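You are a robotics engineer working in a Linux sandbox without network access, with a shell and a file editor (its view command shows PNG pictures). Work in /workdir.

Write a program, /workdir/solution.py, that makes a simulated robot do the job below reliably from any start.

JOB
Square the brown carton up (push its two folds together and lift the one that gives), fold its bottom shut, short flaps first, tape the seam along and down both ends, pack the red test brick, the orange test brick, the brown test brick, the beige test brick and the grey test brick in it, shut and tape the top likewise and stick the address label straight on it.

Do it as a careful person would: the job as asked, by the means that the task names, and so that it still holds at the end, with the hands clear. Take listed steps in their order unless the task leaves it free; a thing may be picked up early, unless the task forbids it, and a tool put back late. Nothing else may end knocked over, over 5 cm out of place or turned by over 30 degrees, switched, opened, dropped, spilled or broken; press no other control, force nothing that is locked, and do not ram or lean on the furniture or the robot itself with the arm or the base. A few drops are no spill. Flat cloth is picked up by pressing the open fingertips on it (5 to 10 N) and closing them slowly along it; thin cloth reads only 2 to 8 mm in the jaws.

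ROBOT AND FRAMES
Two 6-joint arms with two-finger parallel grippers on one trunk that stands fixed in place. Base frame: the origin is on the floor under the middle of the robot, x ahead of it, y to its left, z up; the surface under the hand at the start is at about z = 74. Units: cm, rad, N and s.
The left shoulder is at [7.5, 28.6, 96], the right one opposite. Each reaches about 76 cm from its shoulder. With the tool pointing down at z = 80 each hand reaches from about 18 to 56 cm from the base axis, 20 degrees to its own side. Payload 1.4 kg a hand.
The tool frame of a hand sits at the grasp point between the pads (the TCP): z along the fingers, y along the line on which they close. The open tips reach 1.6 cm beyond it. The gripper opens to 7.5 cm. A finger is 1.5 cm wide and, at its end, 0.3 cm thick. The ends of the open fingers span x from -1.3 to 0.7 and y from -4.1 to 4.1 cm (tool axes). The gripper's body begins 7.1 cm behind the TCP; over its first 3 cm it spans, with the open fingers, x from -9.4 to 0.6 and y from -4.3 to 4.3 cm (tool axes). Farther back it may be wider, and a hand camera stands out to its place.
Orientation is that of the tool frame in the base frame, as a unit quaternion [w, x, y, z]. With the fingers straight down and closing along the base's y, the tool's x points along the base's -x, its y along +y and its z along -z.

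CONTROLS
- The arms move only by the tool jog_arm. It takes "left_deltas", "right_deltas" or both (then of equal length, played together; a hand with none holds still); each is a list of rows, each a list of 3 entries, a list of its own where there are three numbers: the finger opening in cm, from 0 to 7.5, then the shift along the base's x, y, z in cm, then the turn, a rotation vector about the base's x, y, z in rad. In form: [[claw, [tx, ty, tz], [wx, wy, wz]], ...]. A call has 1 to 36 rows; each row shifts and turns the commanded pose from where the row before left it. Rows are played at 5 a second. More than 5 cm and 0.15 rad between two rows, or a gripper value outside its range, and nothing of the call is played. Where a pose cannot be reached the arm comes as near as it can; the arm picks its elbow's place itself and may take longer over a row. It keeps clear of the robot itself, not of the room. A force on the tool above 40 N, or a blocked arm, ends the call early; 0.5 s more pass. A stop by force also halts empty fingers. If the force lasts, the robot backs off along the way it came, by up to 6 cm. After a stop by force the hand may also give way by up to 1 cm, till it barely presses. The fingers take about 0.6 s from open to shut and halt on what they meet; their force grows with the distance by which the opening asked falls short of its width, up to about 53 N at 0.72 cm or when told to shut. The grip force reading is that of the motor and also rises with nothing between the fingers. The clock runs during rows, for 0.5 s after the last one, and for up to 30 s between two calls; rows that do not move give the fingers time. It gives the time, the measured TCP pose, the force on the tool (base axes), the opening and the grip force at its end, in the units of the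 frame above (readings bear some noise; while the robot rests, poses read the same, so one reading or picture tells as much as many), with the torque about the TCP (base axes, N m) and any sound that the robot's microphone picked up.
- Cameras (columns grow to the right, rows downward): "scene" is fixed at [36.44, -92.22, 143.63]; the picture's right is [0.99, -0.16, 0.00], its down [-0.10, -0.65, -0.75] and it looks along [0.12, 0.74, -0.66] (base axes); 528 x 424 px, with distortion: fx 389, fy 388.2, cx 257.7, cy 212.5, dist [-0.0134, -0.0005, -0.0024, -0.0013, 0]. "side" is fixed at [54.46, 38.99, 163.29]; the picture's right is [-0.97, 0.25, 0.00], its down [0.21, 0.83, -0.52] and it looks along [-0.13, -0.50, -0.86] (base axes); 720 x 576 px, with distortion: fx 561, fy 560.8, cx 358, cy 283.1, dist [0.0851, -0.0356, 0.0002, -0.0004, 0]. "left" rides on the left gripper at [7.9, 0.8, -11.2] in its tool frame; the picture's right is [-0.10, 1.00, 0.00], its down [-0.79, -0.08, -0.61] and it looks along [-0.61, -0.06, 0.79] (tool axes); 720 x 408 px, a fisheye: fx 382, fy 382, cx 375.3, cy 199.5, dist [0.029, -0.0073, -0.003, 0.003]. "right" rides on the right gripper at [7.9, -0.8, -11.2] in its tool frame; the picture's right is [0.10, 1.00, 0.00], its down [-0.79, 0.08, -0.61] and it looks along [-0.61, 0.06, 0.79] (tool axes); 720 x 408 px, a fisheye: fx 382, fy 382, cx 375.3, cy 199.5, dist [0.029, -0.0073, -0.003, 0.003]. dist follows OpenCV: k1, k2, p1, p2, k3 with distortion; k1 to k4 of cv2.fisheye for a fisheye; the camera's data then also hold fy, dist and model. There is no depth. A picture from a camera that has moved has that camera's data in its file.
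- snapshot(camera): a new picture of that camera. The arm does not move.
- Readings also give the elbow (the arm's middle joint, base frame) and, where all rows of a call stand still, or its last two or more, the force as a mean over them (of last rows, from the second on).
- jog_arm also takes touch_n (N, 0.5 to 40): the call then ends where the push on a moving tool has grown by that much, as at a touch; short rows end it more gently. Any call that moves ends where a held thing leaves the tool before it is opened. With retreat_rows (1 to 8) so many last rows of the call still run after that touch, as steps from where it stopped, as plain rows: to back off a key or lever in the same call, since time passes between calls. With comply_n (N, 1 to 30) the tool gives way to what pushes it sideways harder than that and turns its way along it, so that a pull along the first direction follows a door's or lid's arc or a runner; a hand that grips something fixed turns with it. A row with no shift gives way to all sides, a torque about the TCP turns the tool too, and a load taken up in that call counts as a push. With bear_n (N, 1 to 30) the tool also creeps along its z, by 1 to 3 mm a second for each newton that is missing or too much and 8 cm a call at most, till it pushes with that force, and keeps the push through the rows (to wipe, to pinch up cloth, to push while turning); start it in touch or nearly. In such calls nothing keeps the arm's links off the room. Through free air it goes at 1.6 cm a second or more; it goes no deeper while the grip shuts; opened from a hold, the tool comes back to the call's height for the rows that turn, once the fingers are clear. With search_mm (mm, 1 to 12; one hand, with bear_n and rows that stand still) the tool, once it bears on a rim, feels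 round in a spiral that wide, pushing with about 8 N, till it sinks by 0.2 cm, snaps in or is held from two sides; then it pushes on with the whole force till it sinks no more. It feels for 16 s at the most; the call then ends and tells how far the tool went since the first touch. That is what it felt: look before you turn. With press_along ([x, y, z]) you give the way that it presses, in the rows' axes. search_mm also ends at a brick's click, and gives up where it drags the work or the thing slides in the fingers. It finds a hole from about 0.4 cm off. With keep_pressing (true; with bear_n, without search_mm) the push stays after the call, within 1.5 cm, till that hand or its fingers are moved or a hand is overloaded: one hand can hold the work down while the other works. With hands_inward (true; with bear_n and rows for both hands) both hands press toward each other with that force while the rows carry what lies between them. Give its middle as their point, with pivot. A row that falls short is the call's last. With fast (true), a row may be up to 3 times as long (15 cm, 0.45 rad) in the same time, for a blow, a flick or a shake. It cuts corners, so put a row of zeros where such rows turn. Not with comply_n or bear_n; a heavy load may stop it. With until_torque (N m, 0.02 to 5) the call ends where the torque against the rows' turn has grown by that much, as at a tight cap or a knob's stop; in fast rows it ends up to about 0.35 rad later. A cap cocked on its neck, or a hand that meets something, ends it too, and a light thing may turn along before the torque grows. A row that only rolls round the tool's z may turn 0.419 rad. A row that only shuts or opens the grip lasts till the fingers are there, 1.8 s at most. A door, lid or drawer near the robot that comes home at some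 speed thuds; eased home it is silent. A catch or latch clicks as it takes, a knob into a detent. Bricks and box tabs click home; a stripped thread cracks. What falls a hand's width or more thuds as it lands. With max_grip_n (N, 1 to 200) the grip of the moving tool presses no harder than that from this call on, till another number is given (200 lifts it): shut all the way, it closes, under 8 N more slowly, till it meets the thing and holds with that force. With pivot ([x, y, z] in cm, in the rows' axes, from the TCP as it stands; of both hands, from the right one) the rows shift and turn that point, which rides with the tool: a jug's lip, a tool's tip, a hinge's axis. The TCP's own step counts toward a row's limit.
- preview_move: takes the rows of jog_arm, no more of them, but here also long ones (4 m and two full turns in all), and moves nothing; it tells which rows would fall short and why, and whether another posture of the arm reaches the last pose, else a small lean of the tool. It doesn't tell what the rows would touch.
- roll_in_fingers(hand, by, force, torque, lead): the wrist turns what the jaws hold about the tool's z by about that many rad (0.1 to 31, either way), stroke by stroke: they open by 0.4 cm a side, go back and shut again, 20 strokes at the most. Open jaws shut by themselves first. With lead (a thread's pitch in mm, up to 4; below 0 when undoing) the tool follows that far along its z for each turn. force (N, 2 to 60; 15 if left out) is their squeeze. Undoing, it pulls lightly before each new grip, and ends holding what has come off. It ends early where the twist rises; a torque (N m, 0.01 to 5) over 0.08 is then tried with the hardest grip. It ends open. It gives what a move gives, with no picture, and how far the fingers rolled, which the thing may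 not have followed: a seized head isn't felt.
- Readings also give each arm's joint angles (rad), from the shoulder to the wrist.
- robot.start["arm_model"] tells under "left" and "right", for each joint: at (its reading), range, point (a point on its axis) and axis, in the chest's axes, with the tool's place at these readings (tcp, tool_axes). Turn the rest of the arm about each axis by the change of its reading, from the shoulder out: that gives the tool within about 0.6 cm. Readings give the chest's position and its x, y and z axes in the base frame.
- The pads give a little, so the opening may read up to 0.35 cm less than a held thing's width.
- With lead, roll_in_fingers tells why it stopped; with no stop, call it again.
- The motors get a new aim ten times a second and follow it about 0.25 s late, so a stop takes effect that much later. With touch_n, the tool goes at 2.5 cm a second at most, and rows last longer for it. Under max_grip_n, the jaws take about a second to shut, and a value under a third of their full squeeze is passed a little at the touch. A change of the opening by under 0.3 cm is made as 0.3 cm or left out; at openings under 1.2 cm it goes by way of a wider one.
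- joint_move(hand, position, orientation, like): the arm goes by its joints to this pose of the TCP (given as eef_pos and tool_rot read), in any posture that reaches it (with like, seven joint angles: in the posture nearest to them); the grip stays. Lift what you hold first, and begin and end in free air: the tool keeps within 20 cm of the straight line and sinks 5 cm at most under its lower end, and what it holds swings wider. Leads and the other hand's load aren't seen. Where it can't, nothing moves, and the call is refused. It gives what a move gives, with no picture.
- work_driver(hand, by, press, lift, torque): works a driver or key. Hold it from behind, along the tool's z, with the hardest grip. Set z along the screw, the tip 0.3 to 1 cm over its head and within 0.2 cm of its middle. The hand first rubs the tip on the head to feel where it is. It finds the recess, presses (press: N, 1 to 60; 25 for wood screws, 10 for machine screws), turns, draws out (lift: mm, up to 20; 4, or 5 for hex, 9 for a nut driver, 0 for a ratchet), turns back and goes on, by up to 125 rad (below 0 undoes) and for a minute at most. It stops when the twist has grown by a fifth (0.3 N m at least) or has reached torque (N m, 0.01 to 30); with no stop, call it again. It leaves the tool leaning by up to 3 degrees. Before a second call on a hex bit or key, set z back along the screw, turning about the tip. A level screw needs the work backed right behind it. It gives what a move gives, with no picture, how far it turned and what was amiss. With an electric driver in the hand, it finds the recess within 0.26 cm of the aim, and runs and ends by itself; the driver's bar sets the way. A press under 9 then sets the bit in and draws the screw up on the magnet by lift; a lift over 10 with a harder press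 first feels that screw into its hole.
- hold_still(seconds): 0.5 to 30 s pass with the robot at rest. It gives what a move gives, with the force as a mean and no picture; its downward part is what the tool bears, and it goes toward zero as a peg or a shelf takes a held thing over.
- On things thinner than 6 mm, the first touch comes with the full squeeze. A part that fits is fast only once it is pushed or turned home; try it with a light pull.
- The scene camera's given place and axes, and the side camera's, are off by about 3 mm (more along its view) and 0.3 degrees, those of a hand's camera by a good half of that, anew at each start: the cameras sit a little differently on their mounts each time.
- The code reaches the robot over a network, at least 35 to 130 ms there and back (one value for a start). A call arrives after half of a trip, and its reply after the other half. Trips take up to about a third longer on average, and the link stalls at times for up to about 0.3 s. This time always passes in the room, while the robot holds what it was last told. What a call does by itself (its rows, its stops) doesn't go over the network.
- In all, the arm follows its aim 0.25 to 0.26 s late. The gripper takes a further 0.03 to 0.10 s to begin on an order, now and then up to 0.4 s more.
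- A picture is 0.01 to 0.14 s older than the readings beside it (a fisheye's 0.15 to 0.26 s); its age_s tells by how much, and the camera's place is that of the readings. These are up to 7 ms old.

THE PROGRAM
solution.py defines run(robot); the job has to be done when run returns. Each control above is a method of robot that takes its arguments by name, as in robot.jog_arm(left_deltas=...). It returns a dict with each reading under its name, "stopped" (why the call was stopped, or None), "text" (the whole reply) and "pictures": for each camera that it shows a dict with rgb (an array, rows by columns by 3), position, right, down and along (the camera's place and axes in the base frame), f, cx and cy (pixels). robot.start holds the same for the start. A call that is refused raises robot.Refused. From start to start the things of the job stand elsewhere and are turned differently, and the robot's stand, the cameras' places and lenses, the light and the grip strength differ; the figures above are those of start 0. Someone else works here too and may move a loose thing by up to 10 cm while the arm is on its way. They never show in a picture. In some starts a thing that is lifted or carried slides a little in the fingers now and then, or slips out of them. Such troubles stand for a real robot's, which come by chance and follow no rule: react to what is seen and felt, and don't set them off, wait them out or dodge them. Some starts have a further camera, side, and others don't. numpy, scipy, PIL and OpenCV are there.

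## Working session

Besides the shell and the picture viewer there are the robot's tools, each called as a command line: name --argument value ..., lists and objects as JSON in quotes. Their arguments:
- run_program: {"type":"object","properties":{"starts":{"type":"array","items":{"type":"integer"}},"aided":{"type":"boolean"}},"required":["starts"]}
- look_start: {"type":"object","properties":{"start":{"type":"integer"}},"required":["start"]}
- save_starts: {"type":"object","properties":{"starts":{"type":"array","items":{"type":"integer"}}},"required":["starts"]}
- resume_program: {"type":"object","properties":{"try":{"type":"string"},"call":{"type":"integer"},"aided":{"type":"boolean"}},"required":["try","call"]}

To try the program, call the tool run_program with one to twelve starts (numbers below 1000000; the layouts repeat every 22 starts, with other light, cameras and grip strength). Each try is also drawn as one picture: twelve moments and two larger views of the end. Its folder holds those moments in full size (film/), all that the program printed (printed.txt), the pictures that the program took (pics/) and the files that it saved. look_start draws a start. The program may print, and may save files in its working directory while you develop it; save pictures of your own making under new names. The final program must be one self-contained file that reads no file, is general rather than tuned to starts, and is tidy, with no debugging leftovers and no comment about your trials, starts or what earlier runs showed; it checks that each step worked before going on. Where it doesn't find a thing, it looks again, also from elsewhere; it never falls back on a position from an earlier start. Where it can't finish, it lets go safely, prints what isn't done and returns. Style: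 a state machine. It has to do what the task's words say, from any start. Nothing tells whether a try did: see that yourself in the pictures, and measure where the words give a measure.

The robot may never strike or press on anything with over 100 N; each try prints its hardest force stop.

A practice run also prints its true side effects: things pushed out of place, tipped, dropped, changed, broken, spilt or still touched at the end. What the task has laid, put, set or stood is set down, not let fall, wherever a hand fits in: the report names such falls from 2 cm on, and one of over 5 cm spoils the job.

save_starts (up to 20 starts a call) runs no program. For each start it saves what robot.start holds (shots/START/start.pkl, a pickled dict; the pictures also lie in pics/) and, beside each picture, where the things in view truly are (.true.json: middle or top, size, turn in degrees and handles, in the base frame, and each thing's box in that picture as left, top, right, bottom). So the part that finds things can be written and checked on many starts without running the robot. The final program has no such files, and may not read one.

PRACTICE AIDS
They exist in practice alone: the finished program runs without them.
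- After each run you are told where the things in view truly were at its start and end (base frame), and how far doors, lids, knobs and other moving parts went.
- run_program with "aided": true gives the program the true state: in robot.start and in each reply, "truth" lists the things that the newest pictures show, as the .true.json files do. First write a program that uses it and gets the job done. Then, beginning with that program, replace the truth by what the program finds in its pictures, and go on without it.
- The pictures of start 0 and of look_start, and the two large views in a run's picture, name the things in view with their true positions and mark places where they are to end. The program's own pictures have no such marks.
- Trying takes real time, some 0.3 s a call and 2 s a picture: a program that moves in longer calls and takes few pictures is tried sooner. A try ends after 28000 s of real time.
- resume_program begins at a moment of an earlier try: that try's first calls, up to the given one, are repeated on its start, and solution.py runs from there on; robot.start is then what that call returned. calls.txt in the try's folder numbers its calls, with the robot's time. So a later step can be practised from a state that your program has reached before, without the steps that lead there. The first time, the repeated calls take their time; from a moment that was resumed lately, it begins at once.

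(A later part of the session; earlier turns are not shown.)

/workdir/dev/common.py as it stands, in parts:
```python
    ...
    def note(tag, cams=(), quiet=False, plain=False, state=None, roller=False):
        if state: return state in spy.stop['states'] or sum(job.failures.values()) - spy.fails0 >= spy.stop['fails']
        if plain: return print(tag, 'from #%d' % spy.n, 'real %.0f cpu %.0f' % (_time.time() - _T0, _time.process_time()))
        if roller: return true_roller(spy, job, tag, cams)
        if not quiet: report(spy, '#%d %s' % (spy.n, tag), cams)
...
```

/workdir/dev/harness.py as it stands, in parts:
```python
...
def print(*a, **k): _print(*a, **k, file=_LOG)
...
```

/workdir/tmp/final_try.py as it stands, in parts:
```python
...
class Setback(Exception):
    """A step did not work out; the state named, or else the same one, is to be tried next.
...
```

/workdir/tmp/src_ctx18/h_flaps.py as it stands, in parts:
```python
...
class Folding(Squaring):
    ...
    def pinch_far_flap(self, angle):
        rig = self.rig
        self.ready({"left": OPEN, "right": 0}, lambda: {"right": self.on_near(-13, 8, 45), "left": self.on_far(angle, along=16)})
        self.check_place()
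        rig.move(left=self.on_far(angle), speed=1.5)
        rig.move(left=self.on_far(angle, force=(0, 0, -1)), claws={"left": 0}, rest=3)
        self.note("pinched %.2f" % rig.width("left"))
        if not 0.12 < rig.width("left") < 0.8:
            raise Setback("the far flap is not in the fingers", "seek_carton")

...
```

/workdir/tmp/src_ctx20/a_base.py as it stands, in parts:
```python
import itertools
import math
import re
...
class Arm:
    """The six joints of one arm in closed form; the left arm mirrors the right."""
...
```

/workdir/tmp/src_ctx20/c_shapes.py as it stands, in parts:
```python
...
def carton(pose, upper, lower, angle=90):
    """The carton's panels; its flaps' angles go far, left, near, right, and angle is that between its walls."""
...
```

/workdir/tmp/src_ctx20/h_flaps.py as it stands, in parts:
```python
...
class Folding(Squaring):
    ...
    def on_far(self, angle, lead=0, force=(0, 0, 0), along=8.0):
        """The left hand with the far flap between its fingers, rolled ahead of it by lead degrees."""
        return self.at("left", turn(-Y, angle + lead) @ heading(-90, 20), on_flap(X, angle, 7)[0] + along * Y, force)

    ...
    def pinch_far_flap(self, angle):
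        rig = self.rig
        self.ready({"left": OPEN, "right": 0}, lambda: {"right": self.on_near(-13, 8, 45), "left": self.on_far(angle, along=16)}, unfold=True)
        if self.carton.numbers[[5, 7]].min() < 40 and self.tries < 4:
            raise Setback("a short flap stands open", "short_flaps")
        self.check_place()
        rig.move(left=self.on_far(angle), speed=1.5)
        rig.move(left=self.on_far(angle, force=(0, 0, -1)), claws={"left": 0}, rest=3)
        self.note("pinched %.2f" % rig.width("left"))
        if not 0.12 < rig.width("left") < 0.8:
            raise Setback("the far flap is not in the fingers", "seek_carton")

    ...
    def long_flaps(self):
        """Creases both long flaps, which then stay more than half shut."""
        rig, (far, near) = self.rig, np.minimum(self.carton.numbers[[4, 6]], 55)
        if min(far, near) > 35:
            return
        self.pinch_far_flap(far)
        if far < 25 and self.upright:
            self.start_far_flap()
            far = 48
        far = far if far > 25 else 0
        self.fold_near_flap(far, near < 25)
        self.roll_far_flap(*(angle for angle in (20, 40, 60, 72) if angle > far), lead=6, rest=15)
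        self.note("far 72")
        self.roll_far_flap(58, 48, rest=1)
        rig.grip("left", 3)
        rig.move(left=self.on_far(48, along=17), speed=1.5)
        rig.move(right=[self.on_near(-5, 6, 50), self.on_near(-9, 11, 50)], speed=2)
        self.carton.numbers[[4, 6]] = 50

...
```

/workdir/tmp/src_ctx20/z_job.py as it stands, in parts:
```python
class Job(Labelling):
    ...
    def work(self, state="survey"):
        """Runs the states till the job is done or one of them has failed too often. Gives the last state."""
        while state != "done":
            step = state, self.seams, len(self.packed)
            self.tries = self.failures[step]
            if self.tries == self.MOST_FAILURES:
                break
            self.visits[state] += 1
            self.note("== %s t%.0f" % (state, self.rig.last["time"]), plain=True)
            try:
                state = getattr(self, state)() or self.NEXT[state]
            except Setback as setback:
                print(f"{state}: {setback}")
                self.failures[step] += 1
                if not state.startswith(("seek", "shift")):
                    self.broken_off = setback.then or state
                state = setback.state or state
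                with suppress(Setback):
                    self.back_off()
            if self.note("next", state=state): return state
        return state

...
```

```bash
cd /workdir && python3 - <<'EOF'
def edit(p,*pairs):
    s=open(p).read()
    for a,b in pairs:
        assert s.count(a)==1,(s.count(a),a); s=s.replace(a,b)
    open(p,'w').write(s)
edit('src/h_flaps.py',('''"left": self.on_far(angle, along=16)}, unfold=True)
        if self.carton.numbers[[5, 7]].min() < 40 and self.tries < 4:
            raise Setback("a short flap stands open", "short_flaps")
''','''"left": self.on_far(angle, along=16)})
'''),('''        if min(far, near) > 35:
            return
''','''        if min(far, near) > 35:
            return
        if self.carton.numbers[[5, 7]].min() < 40 and self.tries < 4:
            raise Setback("a short flap stands open", "short_flaps")
'''))
edit('src/z_job.py',('''            self.note("== %s t%.0f" % (state, self.rig.last["time"]), plain=True)
''','''            self.note("== %s t%.0f" % (state, self.rig.last["time"]), plain=True)
            print(f"{self.rig.last['time']:.0f} s: {state}")
'''),('''print(f"{state}: {setback}")''','''print(f"  {state}: {setback}")'''))
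edit('src/a_base.py',('import itertools\n','''"""Sets a flat carton up, tapes its bottom, packs five bricks in it, tapes its top and sticks the label on.

Job, at the end, is the state machine. Its states are methods of the classes before it, in the order of the work. Each
finds its things afresh in pictures, checks its outcome by pictures or readings, and raises a Setback if that is amiss.
The arms are soft, so a force is exerted by commanding a pose beyond the contact (Arm.lean). Lengths are in cm, angles in
degrees and forces in N.
"""
import itertools
'''))
EOF
cat > dev/lint <<'EOF'
#!/usr/bin/env python3
import ast,sys,builtins,re,symtable
src=open(sys.argv[1]).read(); tree=ast.parse(src)
loads={n.id for n in ast.walk(tree) if isinstance(n,ast.Name) and isinstance(n.ctx,ast.Load)}
attrs={n.attr for n in ast.walk(tree) if isinstance(n,ast.Attribute) and isinstance(n.ctx,ast.Load)}
strs={n.value for n in ast.walk(tree) if isinstance(n,ast.Constant) and isinstance(n.value,str)}
top=set()
for n in tree.body:
    if isinstance(n,(ast.FunctionDef,ast.ClassDef)): top.add(n.name)
    elif isinstance(n,ast.Assign): top|={m.id for t in n.targets for m in ast.walk(t) if isinstance(m,ast.Name)}
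    elif isinstance(n,(ast.Import,ast.ImportFrom)): top|={(a.asname or a.name) for a in n.names}
print('unused top',sorted(top-loads))
def walk(t):
    for s in t.get_symbols():
        if s.is_global() and s.is_referenced() and s.get_name() not in top and not hasattr(builtins,s.get_name()): print('undefined',s.get_name(),t.get_name())
    for c in t.get_children(): walk(c)
walk(symtable.symtable(src,'x','exec'))
defs={f.name for c in tree.body if isinstance(c,ast.ClassDef) for f in c.body if isinstance(f,ast.FunctionDef)}
print('unused methods',sorted(d for d in defs-attrs-strs if not d.startswith('__')))
stores={n.attr for n in ast.walk(tree) if isinstance(n,ast.Attribute) and isinstance(n.ctx,ast.Store)}
cattr={m.id for c in tree.body if isinstance(c,ast.ClassDef) for f in c.body if isinstance(f,ast.Assign) for t in f.targets for m in ast.walk(t) if isinstance(m,ast.Name)}
print('attrs never read',sorted((stores|cattr)-attrs))
print('self attrs never set',sorted({n.attr for n in ast.walk(tree) if isinstance(n,ast.Attribute) and isinstance(n.value,ast.Name) and n.value.id in('self','rig','eyes')}-stores-defs-cattr))
for f in ast.walk(tree):
    if isinstance(f,ast.FunctionDef):
        l={n.id for n in ast.walk(f) if isinstance(n,ast.Name) and isinstance(n.ctx,ast.Load)}
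        s={n.id for n in ast.walk(f) if isinstance(n,ast.Name) and isinstance(n.ctx,ast.Store)}|{a.arg for a in f.args.args}
        u=s-l-{'_','self'}
        if u: print('unused in',f.name,u)
print('long lines',[i+1 for i,l in enumerate(src.split('\n')) if len(l)>150])
EOF
chmod +x dev/lint; dev/final tmp/final_try.py; dev/lint tmp/final_try.py; cat src/c_clear.py src/c_shapes.py
```

```text
built tmp/final_try.py 2401 lines
unused top ['run']
undefined hand top
undefined c top
undefined x top
undefined a top
undefined y top
undefined tilt top
unused methods ['force']
attrs never read []
self attrs never set []
unused in fit {'values'}
unused in pass_brick {'merit'}
unused in merit {'side'}
long lines [1069, 1206, 1337, 1393, 1582, 1834, 2025, 2054]


class Block:
    """An upright or tilted box that the hands keep clear of."""

    def __init__(self, pose, size):
        self.pose, self.half = pose, np.asarray(size, float) / 2

    def distance(self, points):
        q = np.abs(self.pose.inv()(points)) - self.half
        return np.linalg.norm(np.maximum(q, 0), axis=-1) + np.minimum(q.max(-1), 0)


def blocks_of(parts):
    """A block round each of a thing's parts."""
    return [Block(pose * Pose((prism.corners.min(0) + prism.corners.max(0)) / 2), np.ptp(prism.corners, axis=0)) for pose, prism in parts]


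@lru_cache(maxsize=64)
def finger_balls(opening):
    """Spheres (x, y, z, radius) in the tool frame that fill the two wedge-shaped fingers."""
    balls = []
    for t in np.linspace(0, 1, 9):
        r = 0.15 + 1.2 * t
        for x in np.linspace(0.7 - r, -1.3 - 8.1 * t + r, 2 + int(4 * t)):
            balls += [(x, side * (opening / 2 + r), 1.45 - 8.4 * t, r) for side in (1, -1)]
    return np.array(balls)


def arm_balls(hand, pose, opening):
    """Spheres in the base frame that fill the fingers, the hand, its camera, the wrist and the forearm."""
    arm = ARMS[hand]
    own = [(x, y, -8.6, 1.6) for x in (-7.9, -5.6, -3.2, -0.9) for y in (-2.8, 0, 2.8)]
    own += [(-4.4, 0, z, 3.1) for z in (-11.5, -14)]
    own += [(x, -0.1 * arm.sign * x, -11.8, 0.7) for x in np.linspace(0, 7, 6)] + [(8.6, -0.8 * arm.sign, -12.1, 2.0)]
    balls = np.vstack([finger_balls(opening), own])
    balls[:, :3] = pose(balls[:, :3])
    _, axes, at = arm.chain(arm.solve(pose)[0])
    up, fore = -arm.sign * axes[4], unit(turn(axes[2], arm.FORE_TILT) @ (at[3] - at[2]))
    rest = [(*at[4], 3.6), (*(at[4] + 4 * up), 3.4), (*(at[4] + 7.5 * up), 3.0), (*at[3], 4.0)]
    rest += [(*(at[3] - t * fore), 3.2) for t in np.linspace(4, 24, 6)]
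    rest += [(*(at[1] + t * (at[2] - at[1])), 4.2) for t in np.linspace(0, 1, 7)]
    return np.vstack([balls, rest])


def clearance(balls, blocks):
    """The least gap between spheres and blocks."""
    return min(((block.distance(balls[:, :3]) - balls[:, 3]).min() for block in blocks), default=np.inf)


def apart(balls, others):
    """The least gap between two sets of spheres."""
    return (np.linalg.norm(balls[:, None, :3] - others[:, :3], axis=2) - balls[:, 3:] - others[:, 3]).min()


PLATE = Block(Pose((3.5, 0, 87)), (27, 88, 5))  # the arms' own mounting plate


def ease(hand, *poses):
    """The least margin, in degrees, to the arm's limits; a cm of room to the robot's own body counts as five."""
    worst = ARMS[hand].margin(*poses)
    for pose in poses:
        balls = arm_balls(hand, pose, 3)
        worst = min(worst, 5 * min(apart(balls[:-13], balls[-7:]), clearance(balls[:-7], [PLATE]) - 1))
    return worst


# Colours as the logarithms of red over green and green over blue, lit and shaded, with the range of the
# logarithm of brightness. All are taken relative to the table, which cancels the light and the camera's cast.
COLOURS = {
    "card": ((0.29, 0.39), (0.36, 0.50), (-1.0, 0.6)),
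    "red": ((0.70, 0.22), (0.95, 0.29), (-1.4, 0.1)),
    "orange": ((0.58, 0.52), (0.69, 0.74), (-1.2, 0.3)),
    "brown": ((0.33, 0.25), (0.45, 0.35), (-1.4, -0.1)),
    "beige": ((0.22, 0.39), (0.26, 0.48), (-0.7, 0.6)),
    "grey": ((0.11, 0.09), (0.10, 0.07), (-0.9, 0.3)),
    "white": ((0.06, 0.04), (0.14, 0.12), (0.35, 1.2)),
    "plastic": ((0.75, 0.05), (1.25, 0.25), (-1.0, 0.5)),
    "tape": ((0.38, 0.55), (0.62, 1.00), (-1.0, 0.5)),
    "hole": (None, None, (-9, -0.8)),
}


def likeness(features, colour):
    """From 0 to 1: how well pixels (brightness and two colour ratios) match a colour."""
    lit, shaded, (dark, bright) = COLOURS[colour]
    miss = (np.maximum(dark - features[..., 0], 0) + np.maximum(features[..., 0] - bright, 0)) ** 2 / 0.2 ** 2
    if lit:
        span, off = np.float32(shaded) - np.float32(lit), features[..., 1:] - np.float32(lit)
        off = off - np.clip(off @ span / (span @ span), 0, 1)[..., None] * span
        miss = miss + (off ** 2).sum(-1) / (0.045 + 0.1 * math.hypot(*lit)) ** 2
    return np.exp(-0.5 * miss ** 1.5)


class Prism:
    """A convex outline, counter-clockwise in the x-y plane, drawn out along z; it keeps points along its edges."""

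    def __init__(self, outline, low, high, colour, spacing=0.8):
        outline = np.array(outline, float)
        n = len(outline)
        sides = np.roll(outline, -1, 0) - outline
        normals = np.array([unit((dy, -dx, 0)) for dx, dy in sides])
        self.normals = np.vstack([normals, -Z, Z])
        self.offsets = np.r_[(normals[:, :2] * outline).sum(1), -low, high]
        self.corners = np.array([(*p, z) for z in (low, high) for p in outline])
        self.colour = colour
        edges = [(i + k * n, (i + 1) % n + k * n, i, n + k) for i in range(n) for k in (0, 1)]
        edges += [(i, i + n, i, (i - 1) % n) for i in range(n) if high - low > spacing]
        marks = []
        for a, b, *faces in edges:
            a, b = self.corners[a], self.corners[b]
            count = max(1, round(np.linalg.norm(b - a) / spacing))
            marks += [(*(a + (k + 0.5) / count * (b - a)), *unit(b - a), *faces) for k in range(count)]
        marks = np.array(marks)
        self.points, self.ways, self.faces = marks[:, :3], marks[:, 3:6], marks[:, 6:].astype(int)

    def contour(self, eye):
        """The edge points on the outline as seen from a place, and the way out across it at each."""
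        front = (self.normals @ eye > self.offsets)[self.faces]
        keep = front[:, 0] != front[:, 1]
        points = self.points[keep]
        out = np.cross(self.ways[keep], points - eye)
        out *= np.sign((out * self.normals[self.faces[keep]].sum(1)).sum(1))[:, None]
        return points, out / np.maximum(np.linalg.norm(out, axis=1), 1e-9)[:, None]

    def hit(self, eye, points):
        """At what fraction of the way from the eye to each point the ray enters; infinite where it misses."""
        rates = (points - eye) @ self.normals.T
        at = (self.offsets - self.normals @ eye) / np.where(np.abs(rates) < 1e-9, 1e-9, rates)
        enter, leave = np.where(rates < 0, at, 0).max(1), np.where(rates < 0, np.inf, at).min(1)
        return np.where(enter < leave, enter, np.inf)


def slab(xs, ys, zs, colour, spacing=0.8):
    return Prism([(xs[0], ys[0]), (xs[1], ys[0]), (xs[1], ys[1]), (xs[0], ys[1])], *zs, colour, spacing)


def disc(x, y, radius, zs, colour, sides=24):
    angles = np.linspace(0, 2 * np.pi, sides, endpoint=False)
    return Prism(np.c_[x + radius * np.cos(angles), y + radius * np.sin(angles)], *zs, colour, 1.5)


# The carton's frame lies in the middle of its upper opening: x across the seam and away from the robot, y along it.
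LENGTH, WIDTH, WALL, FLAP, BOARD = 24.7, 17.7, 10.1, 8.6, 0.35
SHORT, LONG = 12.2, 8.7  # from the middle to the hinges of the short and the long flaps
SKIN = (-BOARD / 2, BOARD / 2)
WALLS = (slab(SKIN, (-12.2, 12.2), (-WALL, 0), "card", 1.0), slab(SKIN, (-8.7, 8.7), (0.3 - WALL, -0.3), "card", 1.0))
FLAPS = (slab(SKIN, (-11.9, 11.9), (0, FLAP), "card", 1.0), slab(SKIN, (-8.2, 8.2), (0, FLAP), "card", 1.0))
SPREAD, SHUT = (0, 0, 0, 0), (90, 90, 90, 90)


def carton(pose, upper, lower, angle=90):
    """The carton's panels; its flaps' angles go far, left, near, right, and angle is that between its walls."""
    across = 17 * (turn(Z, angle) @ -Y)
    near_left, near_right = vec(-8.5, 12, 0), vec(-8.5, -12, 0)
    corners = (near_right + across, near_left + across, near_left, near_right)
    parts = []
    for i in range(4):
        a, b = corners[i], corners[(i + 1) % 4]
        out = unit(np.cross(b - a, Z))
        wall = pose * Pose((a + b) / 2 + BOARD / 2 * out, frame(Z, out))
        sunk = BOARD * (i % 2)
        parts += [(wall, WALLS[i % 2]), (wall * Pose(-sunk * Z, turn(Y, -upper[i])), FLAPS[i % 2]),
                  (wall * Pose((sunk - WALL) * Z, turn(Y, 180 + lower[i])), FLAPS[i % 2])]
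    return parts


LYING = Pose((-WALL / 2, 0, WIDTH / 2), turn(Y, -90))  # the carton's frame above the middle of the wall it lies on

BRICK = vec(9.0, 4.2, 3.2)
BRICK_COLOURS = ("red", "orange", "brown", "beige", "grey")
BRICK_BODIES = {c: slab(*np.outer(BRICK, (-0.5, 0.5)), c, 0.6) for c in BRICK_COLOURS}
BRICK_HOLES = [disc(x, 0, 0.7, (1.58, 1.62), "hole", 10) for x in (-2.6, 0, 2.6)]
STANCES = {"flat": np.eye(3), "on its side": turn(X, 90), "on end": turn(Y, 90)}


def brick(pose, colour):
    return [(pose, part) for part in (BRICK_BODIES[colour], *BRICK_HOLES)]


# The gun's frame lies in its roller: x from the handle towards the roller, y towards the roll.
ROLLER, ROLL, BALANCE = 1.2, vec(-10.45, 5.9, 0), vec(-12, 5, 0)
HANDLE = [(a * x, a * y) for a in (1, -1) for x, y in ((1.05, -1.3), (1.05, 1.3), (0.75, 1.6), (-0.75, 1.6))]
GUN = [(Pose((0, 3.2, 0), frame(X, Y)), Prism(HANDLE, -29.2, -16.6, "plastic")),
       (Pose(ROLL), disc(0, 0, 5.33, (-2.4, 2.5), "tape")), (Pose(ROLL), disc(0, 0, 3.6, (2.5, 2.55), "plastic")),
       (Pose(), disc(0, 0, ROLLER, (2.5, 2.6), "hole", 12))]

LABEL = slab((-5.7, 5.7), (-3.8, 3.8), (-0.02, 0.02), "white")
LABEL_HEIGHT, FEEDER = 7.5, vec(11.8, 12, 7.5)


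def gun_lying(x, y, yaw):
    """The gun on its side with the middle of its roll at a place on the table."""
    return level((x, y, TABLE + 2.9), yaw) * Pose(-ROLL)


def on_table(numbers, height=0.0):
    return level((*numbers[:2], TABLE + height), numbers[2])


def flat_shape(numbers):
    return carton(on_table(numbers) * LYING, SPREAD, SPREAD, 2)


def tube_shape(numbers):
    """The carton lying with both ends open; the fourth number is the angle between its walls."""
    return carton(on_table(numbers) * LYING, SPREAD, SPREAD, numbers[3])


def rim(taped, numbers):
    """The frame of the standing carton, which rests on its taped bottom or else on the edges of its open flaps."""
    return on_table(numbers, WALL + (BOARD if taped else FLAP))


def standing_shape(taped, numbers):
    """After the place and the angle between the walls come the angles of the upper flaps."""
    return carton(rim(taped, numbers) * Pose((0, 8.5 * math.cos(math.radians(numbers[3])), 0)), numbers[4:], SHUT if taped else SPREAD, numbers[3])


def brick_shape(colour, numbers, stance="flat"):
    R = STANCES[stance]
    return brick(on_table(numbers, np.abs(R[2]) @ BRICK / 2) * Pose(R=R), colour)[:None if stance == "flat" else 1]


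def gun_shape(numbers):
    return [(gun_lying(*numbers) * pose, part) for pose, part in GUN]


def label_shape(numbers):
    return [(on_table(numbers, LABEL_HEIGHT), LABEL)]
```

```bash
cd /workdir && awk 'length>140 && !/self.note\(/ {print FILENAME":"FNR": "$0}' src/*.py; grep -n "def force" -A3 src/b_rig.py; grep -n "merit, (hand, grip)" src/j_pack.py; grep -n "side, skew, along, dip = way" src/*.py
```

```text
src/c_shapes.py:152:     return carton(rim(taped, numbers) * Pose((0, 8.5 * math.cos(math.radians(numbers[3])), 0)), numbers[4:], SHUT if taped else SPREAD, numbers[3])
src/e_job.py:117:             return min(clearance(np.vstack(sweep), blocks), min(apart(balls, others) for balls in sweep[::-2]) - 2, 0.8 * ease(hand, *poses[::-2]) + 1)
src/e_job.py:119:         leaving, arriving = ([[], *([end.shifted(rise * Z)] for rise in (6, 13, 20)), [(end * Pose(-7 * Z)).shifted(4 * Z)]] for end in (start, goal))
src/g_square.py:8:     return Thing(partial(standing_shape, upright), (*place, 90 if upright else 85, *flaps), (1 if upright else 8, 15, 15, 15, 15), hinges=[4, 5, 6, 7])
src/g_square.py:34:                     ARMS["right"].margin(*(at_right_fold(place, *state) for state in ((0, 10, 21), (OPEN, 30, 0, 0, 1), (OPEN, 80, 0, 0, 2, 6)))))
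src/g_square.py:142:         closer = flat - self.press_folds(0, (opened + 10, force, 0), (opened + 13, force, 0), (opened + 16, force - 3, 0), (34, 10, 0), (42, 6, 0), speed=1.5)
src/g_square.py:149:         rig.move(right=[at_right_fold(place, 0, 30, gap=2.5), at_right_fold(place, 0, 30, gap=2, rise=6)], left=at_left_fold(place, 1.5, 1), speed=2)
src/g_square.py:169:         rig.move(right=[at_right_fold(place, OPEN, a, rise=rise) for a, rise in ((128, 1), (112, 2), (98, 2.5), (90, 7))], speed=1.5, rest=4)
src/g_square.py:201:         way = max(((side, side * skew, side * along, dip) for side in (1, -1) for skew in (12, 0, -15, -30) for along in (-2, 1.5, 5) for dip in (15, 22, 29)), key=merit)
src/h_flaps.py:127:         self.ready({"left": OPEN, "right": 5}, lambda: {"left": VIEW_CARTON["left"], "right": self.by_right_flap(at_right, 11)}, anywhere=True)
src/h_flaps.py:140:         rig.move(left=self.poke("left", 1, 24, lift=4), right=[self.by_right_flap(angle, down=0.5) for angle in (34, 24)], speed=1.2, spin=4)
src/h_flaps.py:164:         self.ready({"left": 0, "right": 0}, lambda: {"right": self.poke("right", -1, at_right, lift=4), "left": self.poke("left", 1, at_left, lift=4)})
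src/h_flaps.py:289:         steps = ((7.5, 0, OPEN), (6, 0, OPEN), (4.5, 0, OPEN), *zip(np.linspace(3.6, 0.2, 9), np.linspace(1, 14, 9), np.linspace(OPEN, 3.5, 9)))
src/h_flaps.py:296:         rig.move(left=[self.at_corner(1, 1.3), self.at_corner(0, 1.3, (0, -2.5, 0)), self.at_corner(0, 0, (0, -2.5, -4))], speed=0.6, rest=2)
src/i_tape.py:101:         rig.move(left=[self.at_corner(0, 0), self.at_corner(1.5, 1.5), self.at_corner(2, 6)], claws={"left": CORNER + 0.8}, speed=1.5, rest=0)
src/i_tape.py:122:             roll((END, -1.5, 40), (END, -1.5, 40, (-2.5, 0)), (END, -1.7, 40, (-force, -0.3)), left=[self.bearing((0, push, -20)) for push in (0, 2, 5)])
src/j_pack.py:123:         ways = [(abs(lean) / 150 + abs(offset) / 20 + abs(skew) / 60 + abs(tilt) / 45 + self.tries % 3 * (side == 1) / 10, hand, (side, lean, offset, skew, tilt))
src/j_pack.py:147:             return [level((x, y, TABLE), way) * tip(R, (along, 0, height)) for along, height in ((-5.5, 12), (-5.5, 7.3), (3.2, 7.3), (3.2, 12))]
src/j_pack.py:153:             room = min(points[:, 0].min() - 30, clearance(points, blocks), *(self.comfort(hand, pose, blocks) for pose in stroke(way, spin, lean)[1:3]))
src/j_pack.py:215:                 rig.move(right=[lying(across - shift, along + shift * (row - 0.5), height, tilt) * grip for height in (2, 0)], speed=0.4, rest=2)
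44:    def force(self, hand):
45-        return np.array(self.last.get(hand + "_mean force", self.last[hand + "_wrist_force"]))
46-
47-    def width(self, hand):
126:        merit, (hand, grip) = self.choose(thing.numbers, blocks, ways)
src/g_square.py:195:            side, skew, along, dip = way
```

```bash
cd /workdir && cat dev/final && dev/final tmp/final_try.py; dev/lint tmp/final_try.py; sed -n 35,55p src/b_rig.py; sed -n 118,130p src/j_pack.py; sed -n 190,205p src/g_square.py; grep -n "\.force(" -r dev src tmp/full.py | head
```

```text
#!/usr/bin/env python3
"""Builds the final solution.py from src, without the development notes."""
import glob,re,sys
s=''.join(open(f).read() for f in sorted(glob.glob('/workdir/src/*.py')))
s=''.join(l for l in s.splitlines(True) if 'self.note(' not in l)
out=sys.argv[1] if len(sys.argv)>1 else '/workdir/solution.py'
open(out,'w').write(s); compile(s,out,'exec'); print('built',out,s.count('\n'),'lines')
built tmp/final_try.py 2401 lines
unused top ['run']
undefined hand top
undefined c top
undefined x top
undefined a top
undefined y top
undefined tilt top
unused methods ['force']
attrs never read []
self attrs never set []
unused in fit {'values'}
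unused in pass_brick {'merit'}
unused in merit {'side'}
long lines [1069, 1206, 1337, 1393, 1582, 1834, 2025, 2054]
    def pose(self, hand):
        return ARMS[hand].chain(self.joints(hand) + ARMS[hand].offsets)[0]

    def calibrate(self, hand, error):
        arm = ARMS[hand]
        motors = arm.solve(self.aim[hand])[0] - arm.offsets
        arm.calibrate(error)
        self.aim[hand] = arm.chain(motors + arm.offsets)[0]

    def force(self, hand):
        return np.array(self.last.get(hand + "_mean force", self.last[hand + "_wrist_force"]))

    def width(self, hand):
        return self.last[hand + "_grip_width"]

    def commands(self, hand, poses):
        """What to command for these poses: each joint leads by its friction, in the way that it goes."""
        arm, out = ARMS[hand], []
        low, high = (arm.LIMITS + arm.RESERVE / 2).T
        before = arm.solve(self.aim[hand])[0]
        for pose in poses:
            raise Setback("the brick is not in the hand", "seek_bricks")

    def pass_brick(self, colour, blocks):
        """Picks a brick up, to be set down where the right hand can take it for packing."""
        thing = self.bricks[colour]
        ways = [(abs(lean) / 150 + abs(offset) / 20 + abs(skew) / 60 + abs(tilt) / 45 + self.tries % 3 * (side == 1) / 10, hand, (side, lean, offset, skew, tilt))
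                for hand in HANDS for side in (1, -1) for lean in (0, 15, -15, 30, -30, -45) for offset in (0, 2.2, -2.2)
                for skew in (0, 14, -14, 28, -28) for tilt in (0, 8, -8, 16, -16, 24, -24)]
        merit, (hand, grip) = self.choose(thing.numbers, blocks, ways)
        best = (-np.inf, None)
        for x, y in sorted(itertools.product(range(35, 54, 3), range(-9, 16, 3)), key=lambda p: math.hypot(p[0] - 40, p[1] - 1)):
            for yaw in sorted(range(0, 360, 20), key=lambda a: abs(wrap(a - thing.numbers[2]))):
                points = body_points(brick_shape(colour, (x, y, yaw))[:1])
                poses.append(flap * Pose((-6.4, along + shear, 0), turn(Z, skew) @ frame(X, side * Y)))
            level_with_flap = poses[0].shifted((TABLE + WIDTH + 0.2 - poses[0].p[2]) * Z)
            return [level_with_flap * Pose(-5 * Z), level_with_flap, *poses]

        def merit(way):
            side, skew, along, dip = way
            poses = path(*way)
            margin = ARMS["right"].margin(*poses)
            margin = ease("right", *poses[:4]) if margin > 5 else margin
            return min(margin, 11) - abs(skew) / 12 - abs(along) / 3 - dip / 6

        way = max(((side, side * skew, side * along, dip) for side in (1, -1) for skew in (12, 0, -15, -30) for along in (-2, 1.5, 5) for dip in (15, 22, 29)), key=merit)
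        self.note("way %d %d %d %d" % way + " %.0f" % ease("right", *path(*way)))
        if not self.approach("right", self.carton, lambda: path(*way)[0].shifted(4 * Z), OPEN, cameras=("left", "scene")):
            raise Setback("the carton was not where it had been", "seek_carton")
        ahead, inside, grip, *swing = path(*way)
dev/common.py:98:    F = job.box.R.T @ job.rig.force('right'); n = spy.n
dev/vis.py:117:    return j.box.R.T@F, dq, Pose(*st['sent'][hand]).gap(j.rig.reading(hand)), j.box.R.T@j.rig.force(hand), j.box.inv()(j.rig.pose(hand)(TIP))
```

```bash
cd /workdir && mkdir -p tmp/src_ctx22 && cp src/*.py tmp/src_ctx22/ && sed -n 131,140p src/j_pack.py && awk 'length>150 {print FILENAME":"FNR": "$0}' src/*.py; grep -n "values" src/d_eyes.py | head; cat dev/lint | head -40
```

```text
                worth = min(points[:, 0].min() - 32.5, self.comfort(hand, brick_at((x, y, yaw)) * brick_grip(*grip[:3]), blocks))
                if worth > best[0]:
                    worth = min(worth, clearance(points, blocks) / 2.5, self.choose((x, y, yaw), blocks, self.packing_grips())[0])
                    best = max(best, (worth, vec(x, y, yaw)), key=lambda spot: spot[0])
            if best[0] > 0.9:
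                break
        self.note("pass %s %s %s %.2f to %s %.2f" % (colour, hand, grip, merit, best[1], best[0]))
        self.pick_brick(colour, hand, grip)
        self.errand = colour, hand, best[1]

src/e_job.py:117:             return min(clearance(np.vstack(sweep), blocks), min(apart(balls, others) for balls in sweep[::-2]) - 2, 0.8 * ease(hand, *poses[::-2]) + 1)
src/g_square.py:8:     return Thing(partial(standing_shape, upright), (*place, 90 if upright else 85, *flaps), (1 if upright else 8, 15, 15, 15, 15), hinges=[4, 5, 6, 7])
src/g_square.py:142:         closer = flat - self.press_folds(0, (opened + 10, force, 0), (opened + 13, force, 0), (opened + 16, force - 3, 0), (34, 10, 0), (42, 6, 0), speed=1.5)
src/g_square.py:201:         way = max(((side, side * skew, side * along, dip) for side in (1, -1) for skew in (12, 0, -15, -30) for along in (-2, 1.5, 5) for dip in (15, 22, 29)), key=merit)
src/h_flaps.py:164:         self.ready({"left": 0, "right": 0}, lambda: {"right": self.poke("right", -1, at_right, lift=4), "left": self.poke("left", 1, at_left, lift=4)})
src/i_tape.py:122:             roll((END, -1.5, 40), (END, -1.5, 40, (-2.5, 0)), (END, -1.7, 40, (-force, -0.3)), left=[self.bearing((0, push, -20)) for push in (0, 2, 5)])
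src/j_pack.py:123:         ways = [(abs(lean) / 150 + abs(offset) / 20 + abs(skew) / 60 + abs(tilt) / 45 + self.tries % 3 * (side == 1) / 10, hand, (side, lean, offset, skew, tilt))
src/j_pack.py:153:             room = min(points[:, 0].min() - 30, clearance(points, blocks), *(self.comfort(hand, pose, blocks) for pose in stroke(way, spin, lean)[1:3]))
89:        values = self.sample(self.features, spots)[self.sample(self.free, spots) > 0.99]
90:        warmth = values[:, 1] + values[:, 2]
91:        return np.median(values[warmth < np.quantile(warmth, 0.35)], 0)
261:            for (values, _, _), slot in zip(blocks, slots):
262:                values += step[slot]
#!/usr/bin/env python3
import ast,sys,builtins,re,symtable
src=open(sys.argv[1]).read(); tree=ast.parse(src)
loads={n.id for n in ast.walk(tree) if isinstance(n,ast.Name) and isinstance(n.ctx,ast.Load)}
attrs={n.attr for n in ast.walk(tree) if isinstance(n,ast.Attribute) and isinstance(n.ctx,ast.Load)}
strs={n.value for n in ast.walk(tree) if isinstance(n,ast.Constant) and isinstance(n.value,str)}
top=set()
for n in tree.body:
    if isinstance(n,(ast.FunctionDef,ast.ClassDef)): top.add(n.name)
    elif isinstance(n,ast.Assign): top|={m.id for t in n.targets for m in ast.walk(t) if isinstance(m,ast.Name)}
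    elif isinstance(n,(ast.Import,ast.ImportFrom)): top|={(a.asname or a.name) for a in n.names}
print('unused top',sorted(top-loads))
def walk(t):
    for s in t.get_symbols():
        if s.is_global() and s.is_referenced() and s.get_name() not in top and not hasattr(builtins,s.get_name()): print('undefined',s.get_name(),t.get_name())
    for c in t.get_children(): walk(c)
walk(symtable.symtable(src,'x','exec'))
defs={f.name for c in tree.body if isinstance(c,ast.ClassDef) for f in c.body if isinstance(f,ast.FunctionDef)}
print('unused methods',sorted(d for d in defs-attrs-strs if not d.startswith('__')))
stores={n.attr for n in ast.walk(tree) if isinstance(n,ast.Attribute) and isinstance(n.ctx,ast.Store)}
cattr={m.id for c in tree.body if isinstance(c,ast.ClassDef) for f in c.body if isinstance(f,ast.Assign) for t in f.targets for m in ast.walk(t) if isinstance(m,ast.Name)}
print('attrs never read',sorted((stores|cattr)-attrs))
print('self attrs never set',sorted({n.attr for n in ast.walk(tree) if isinstance(n,ast.Attribute) and isinstance(n.value,ast.Name) and n.value.id in('self','rig','eyes')}-stores-defs-cattr))
for f in ast.walk(tree):
    if isinstance(f,ast.FunctionDef):
        l={n.id for n in ast.walk(f) if isinstance(n,ast.Name) and isinstance(n.ctx,ast.Load)}
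        s={n.id for n in ast.walk(f) if isinstance(n,ast.Name) and isinstance(n.ctx,ast.Store)}|{a.arg for a in f.args.args}
        u=s-l-{'_','self'}
        if u: print('unused in',f.name,u)
print('long lines',[i+1 for i,l in enumerate(src.split('\n')) if len(l)>150])
```

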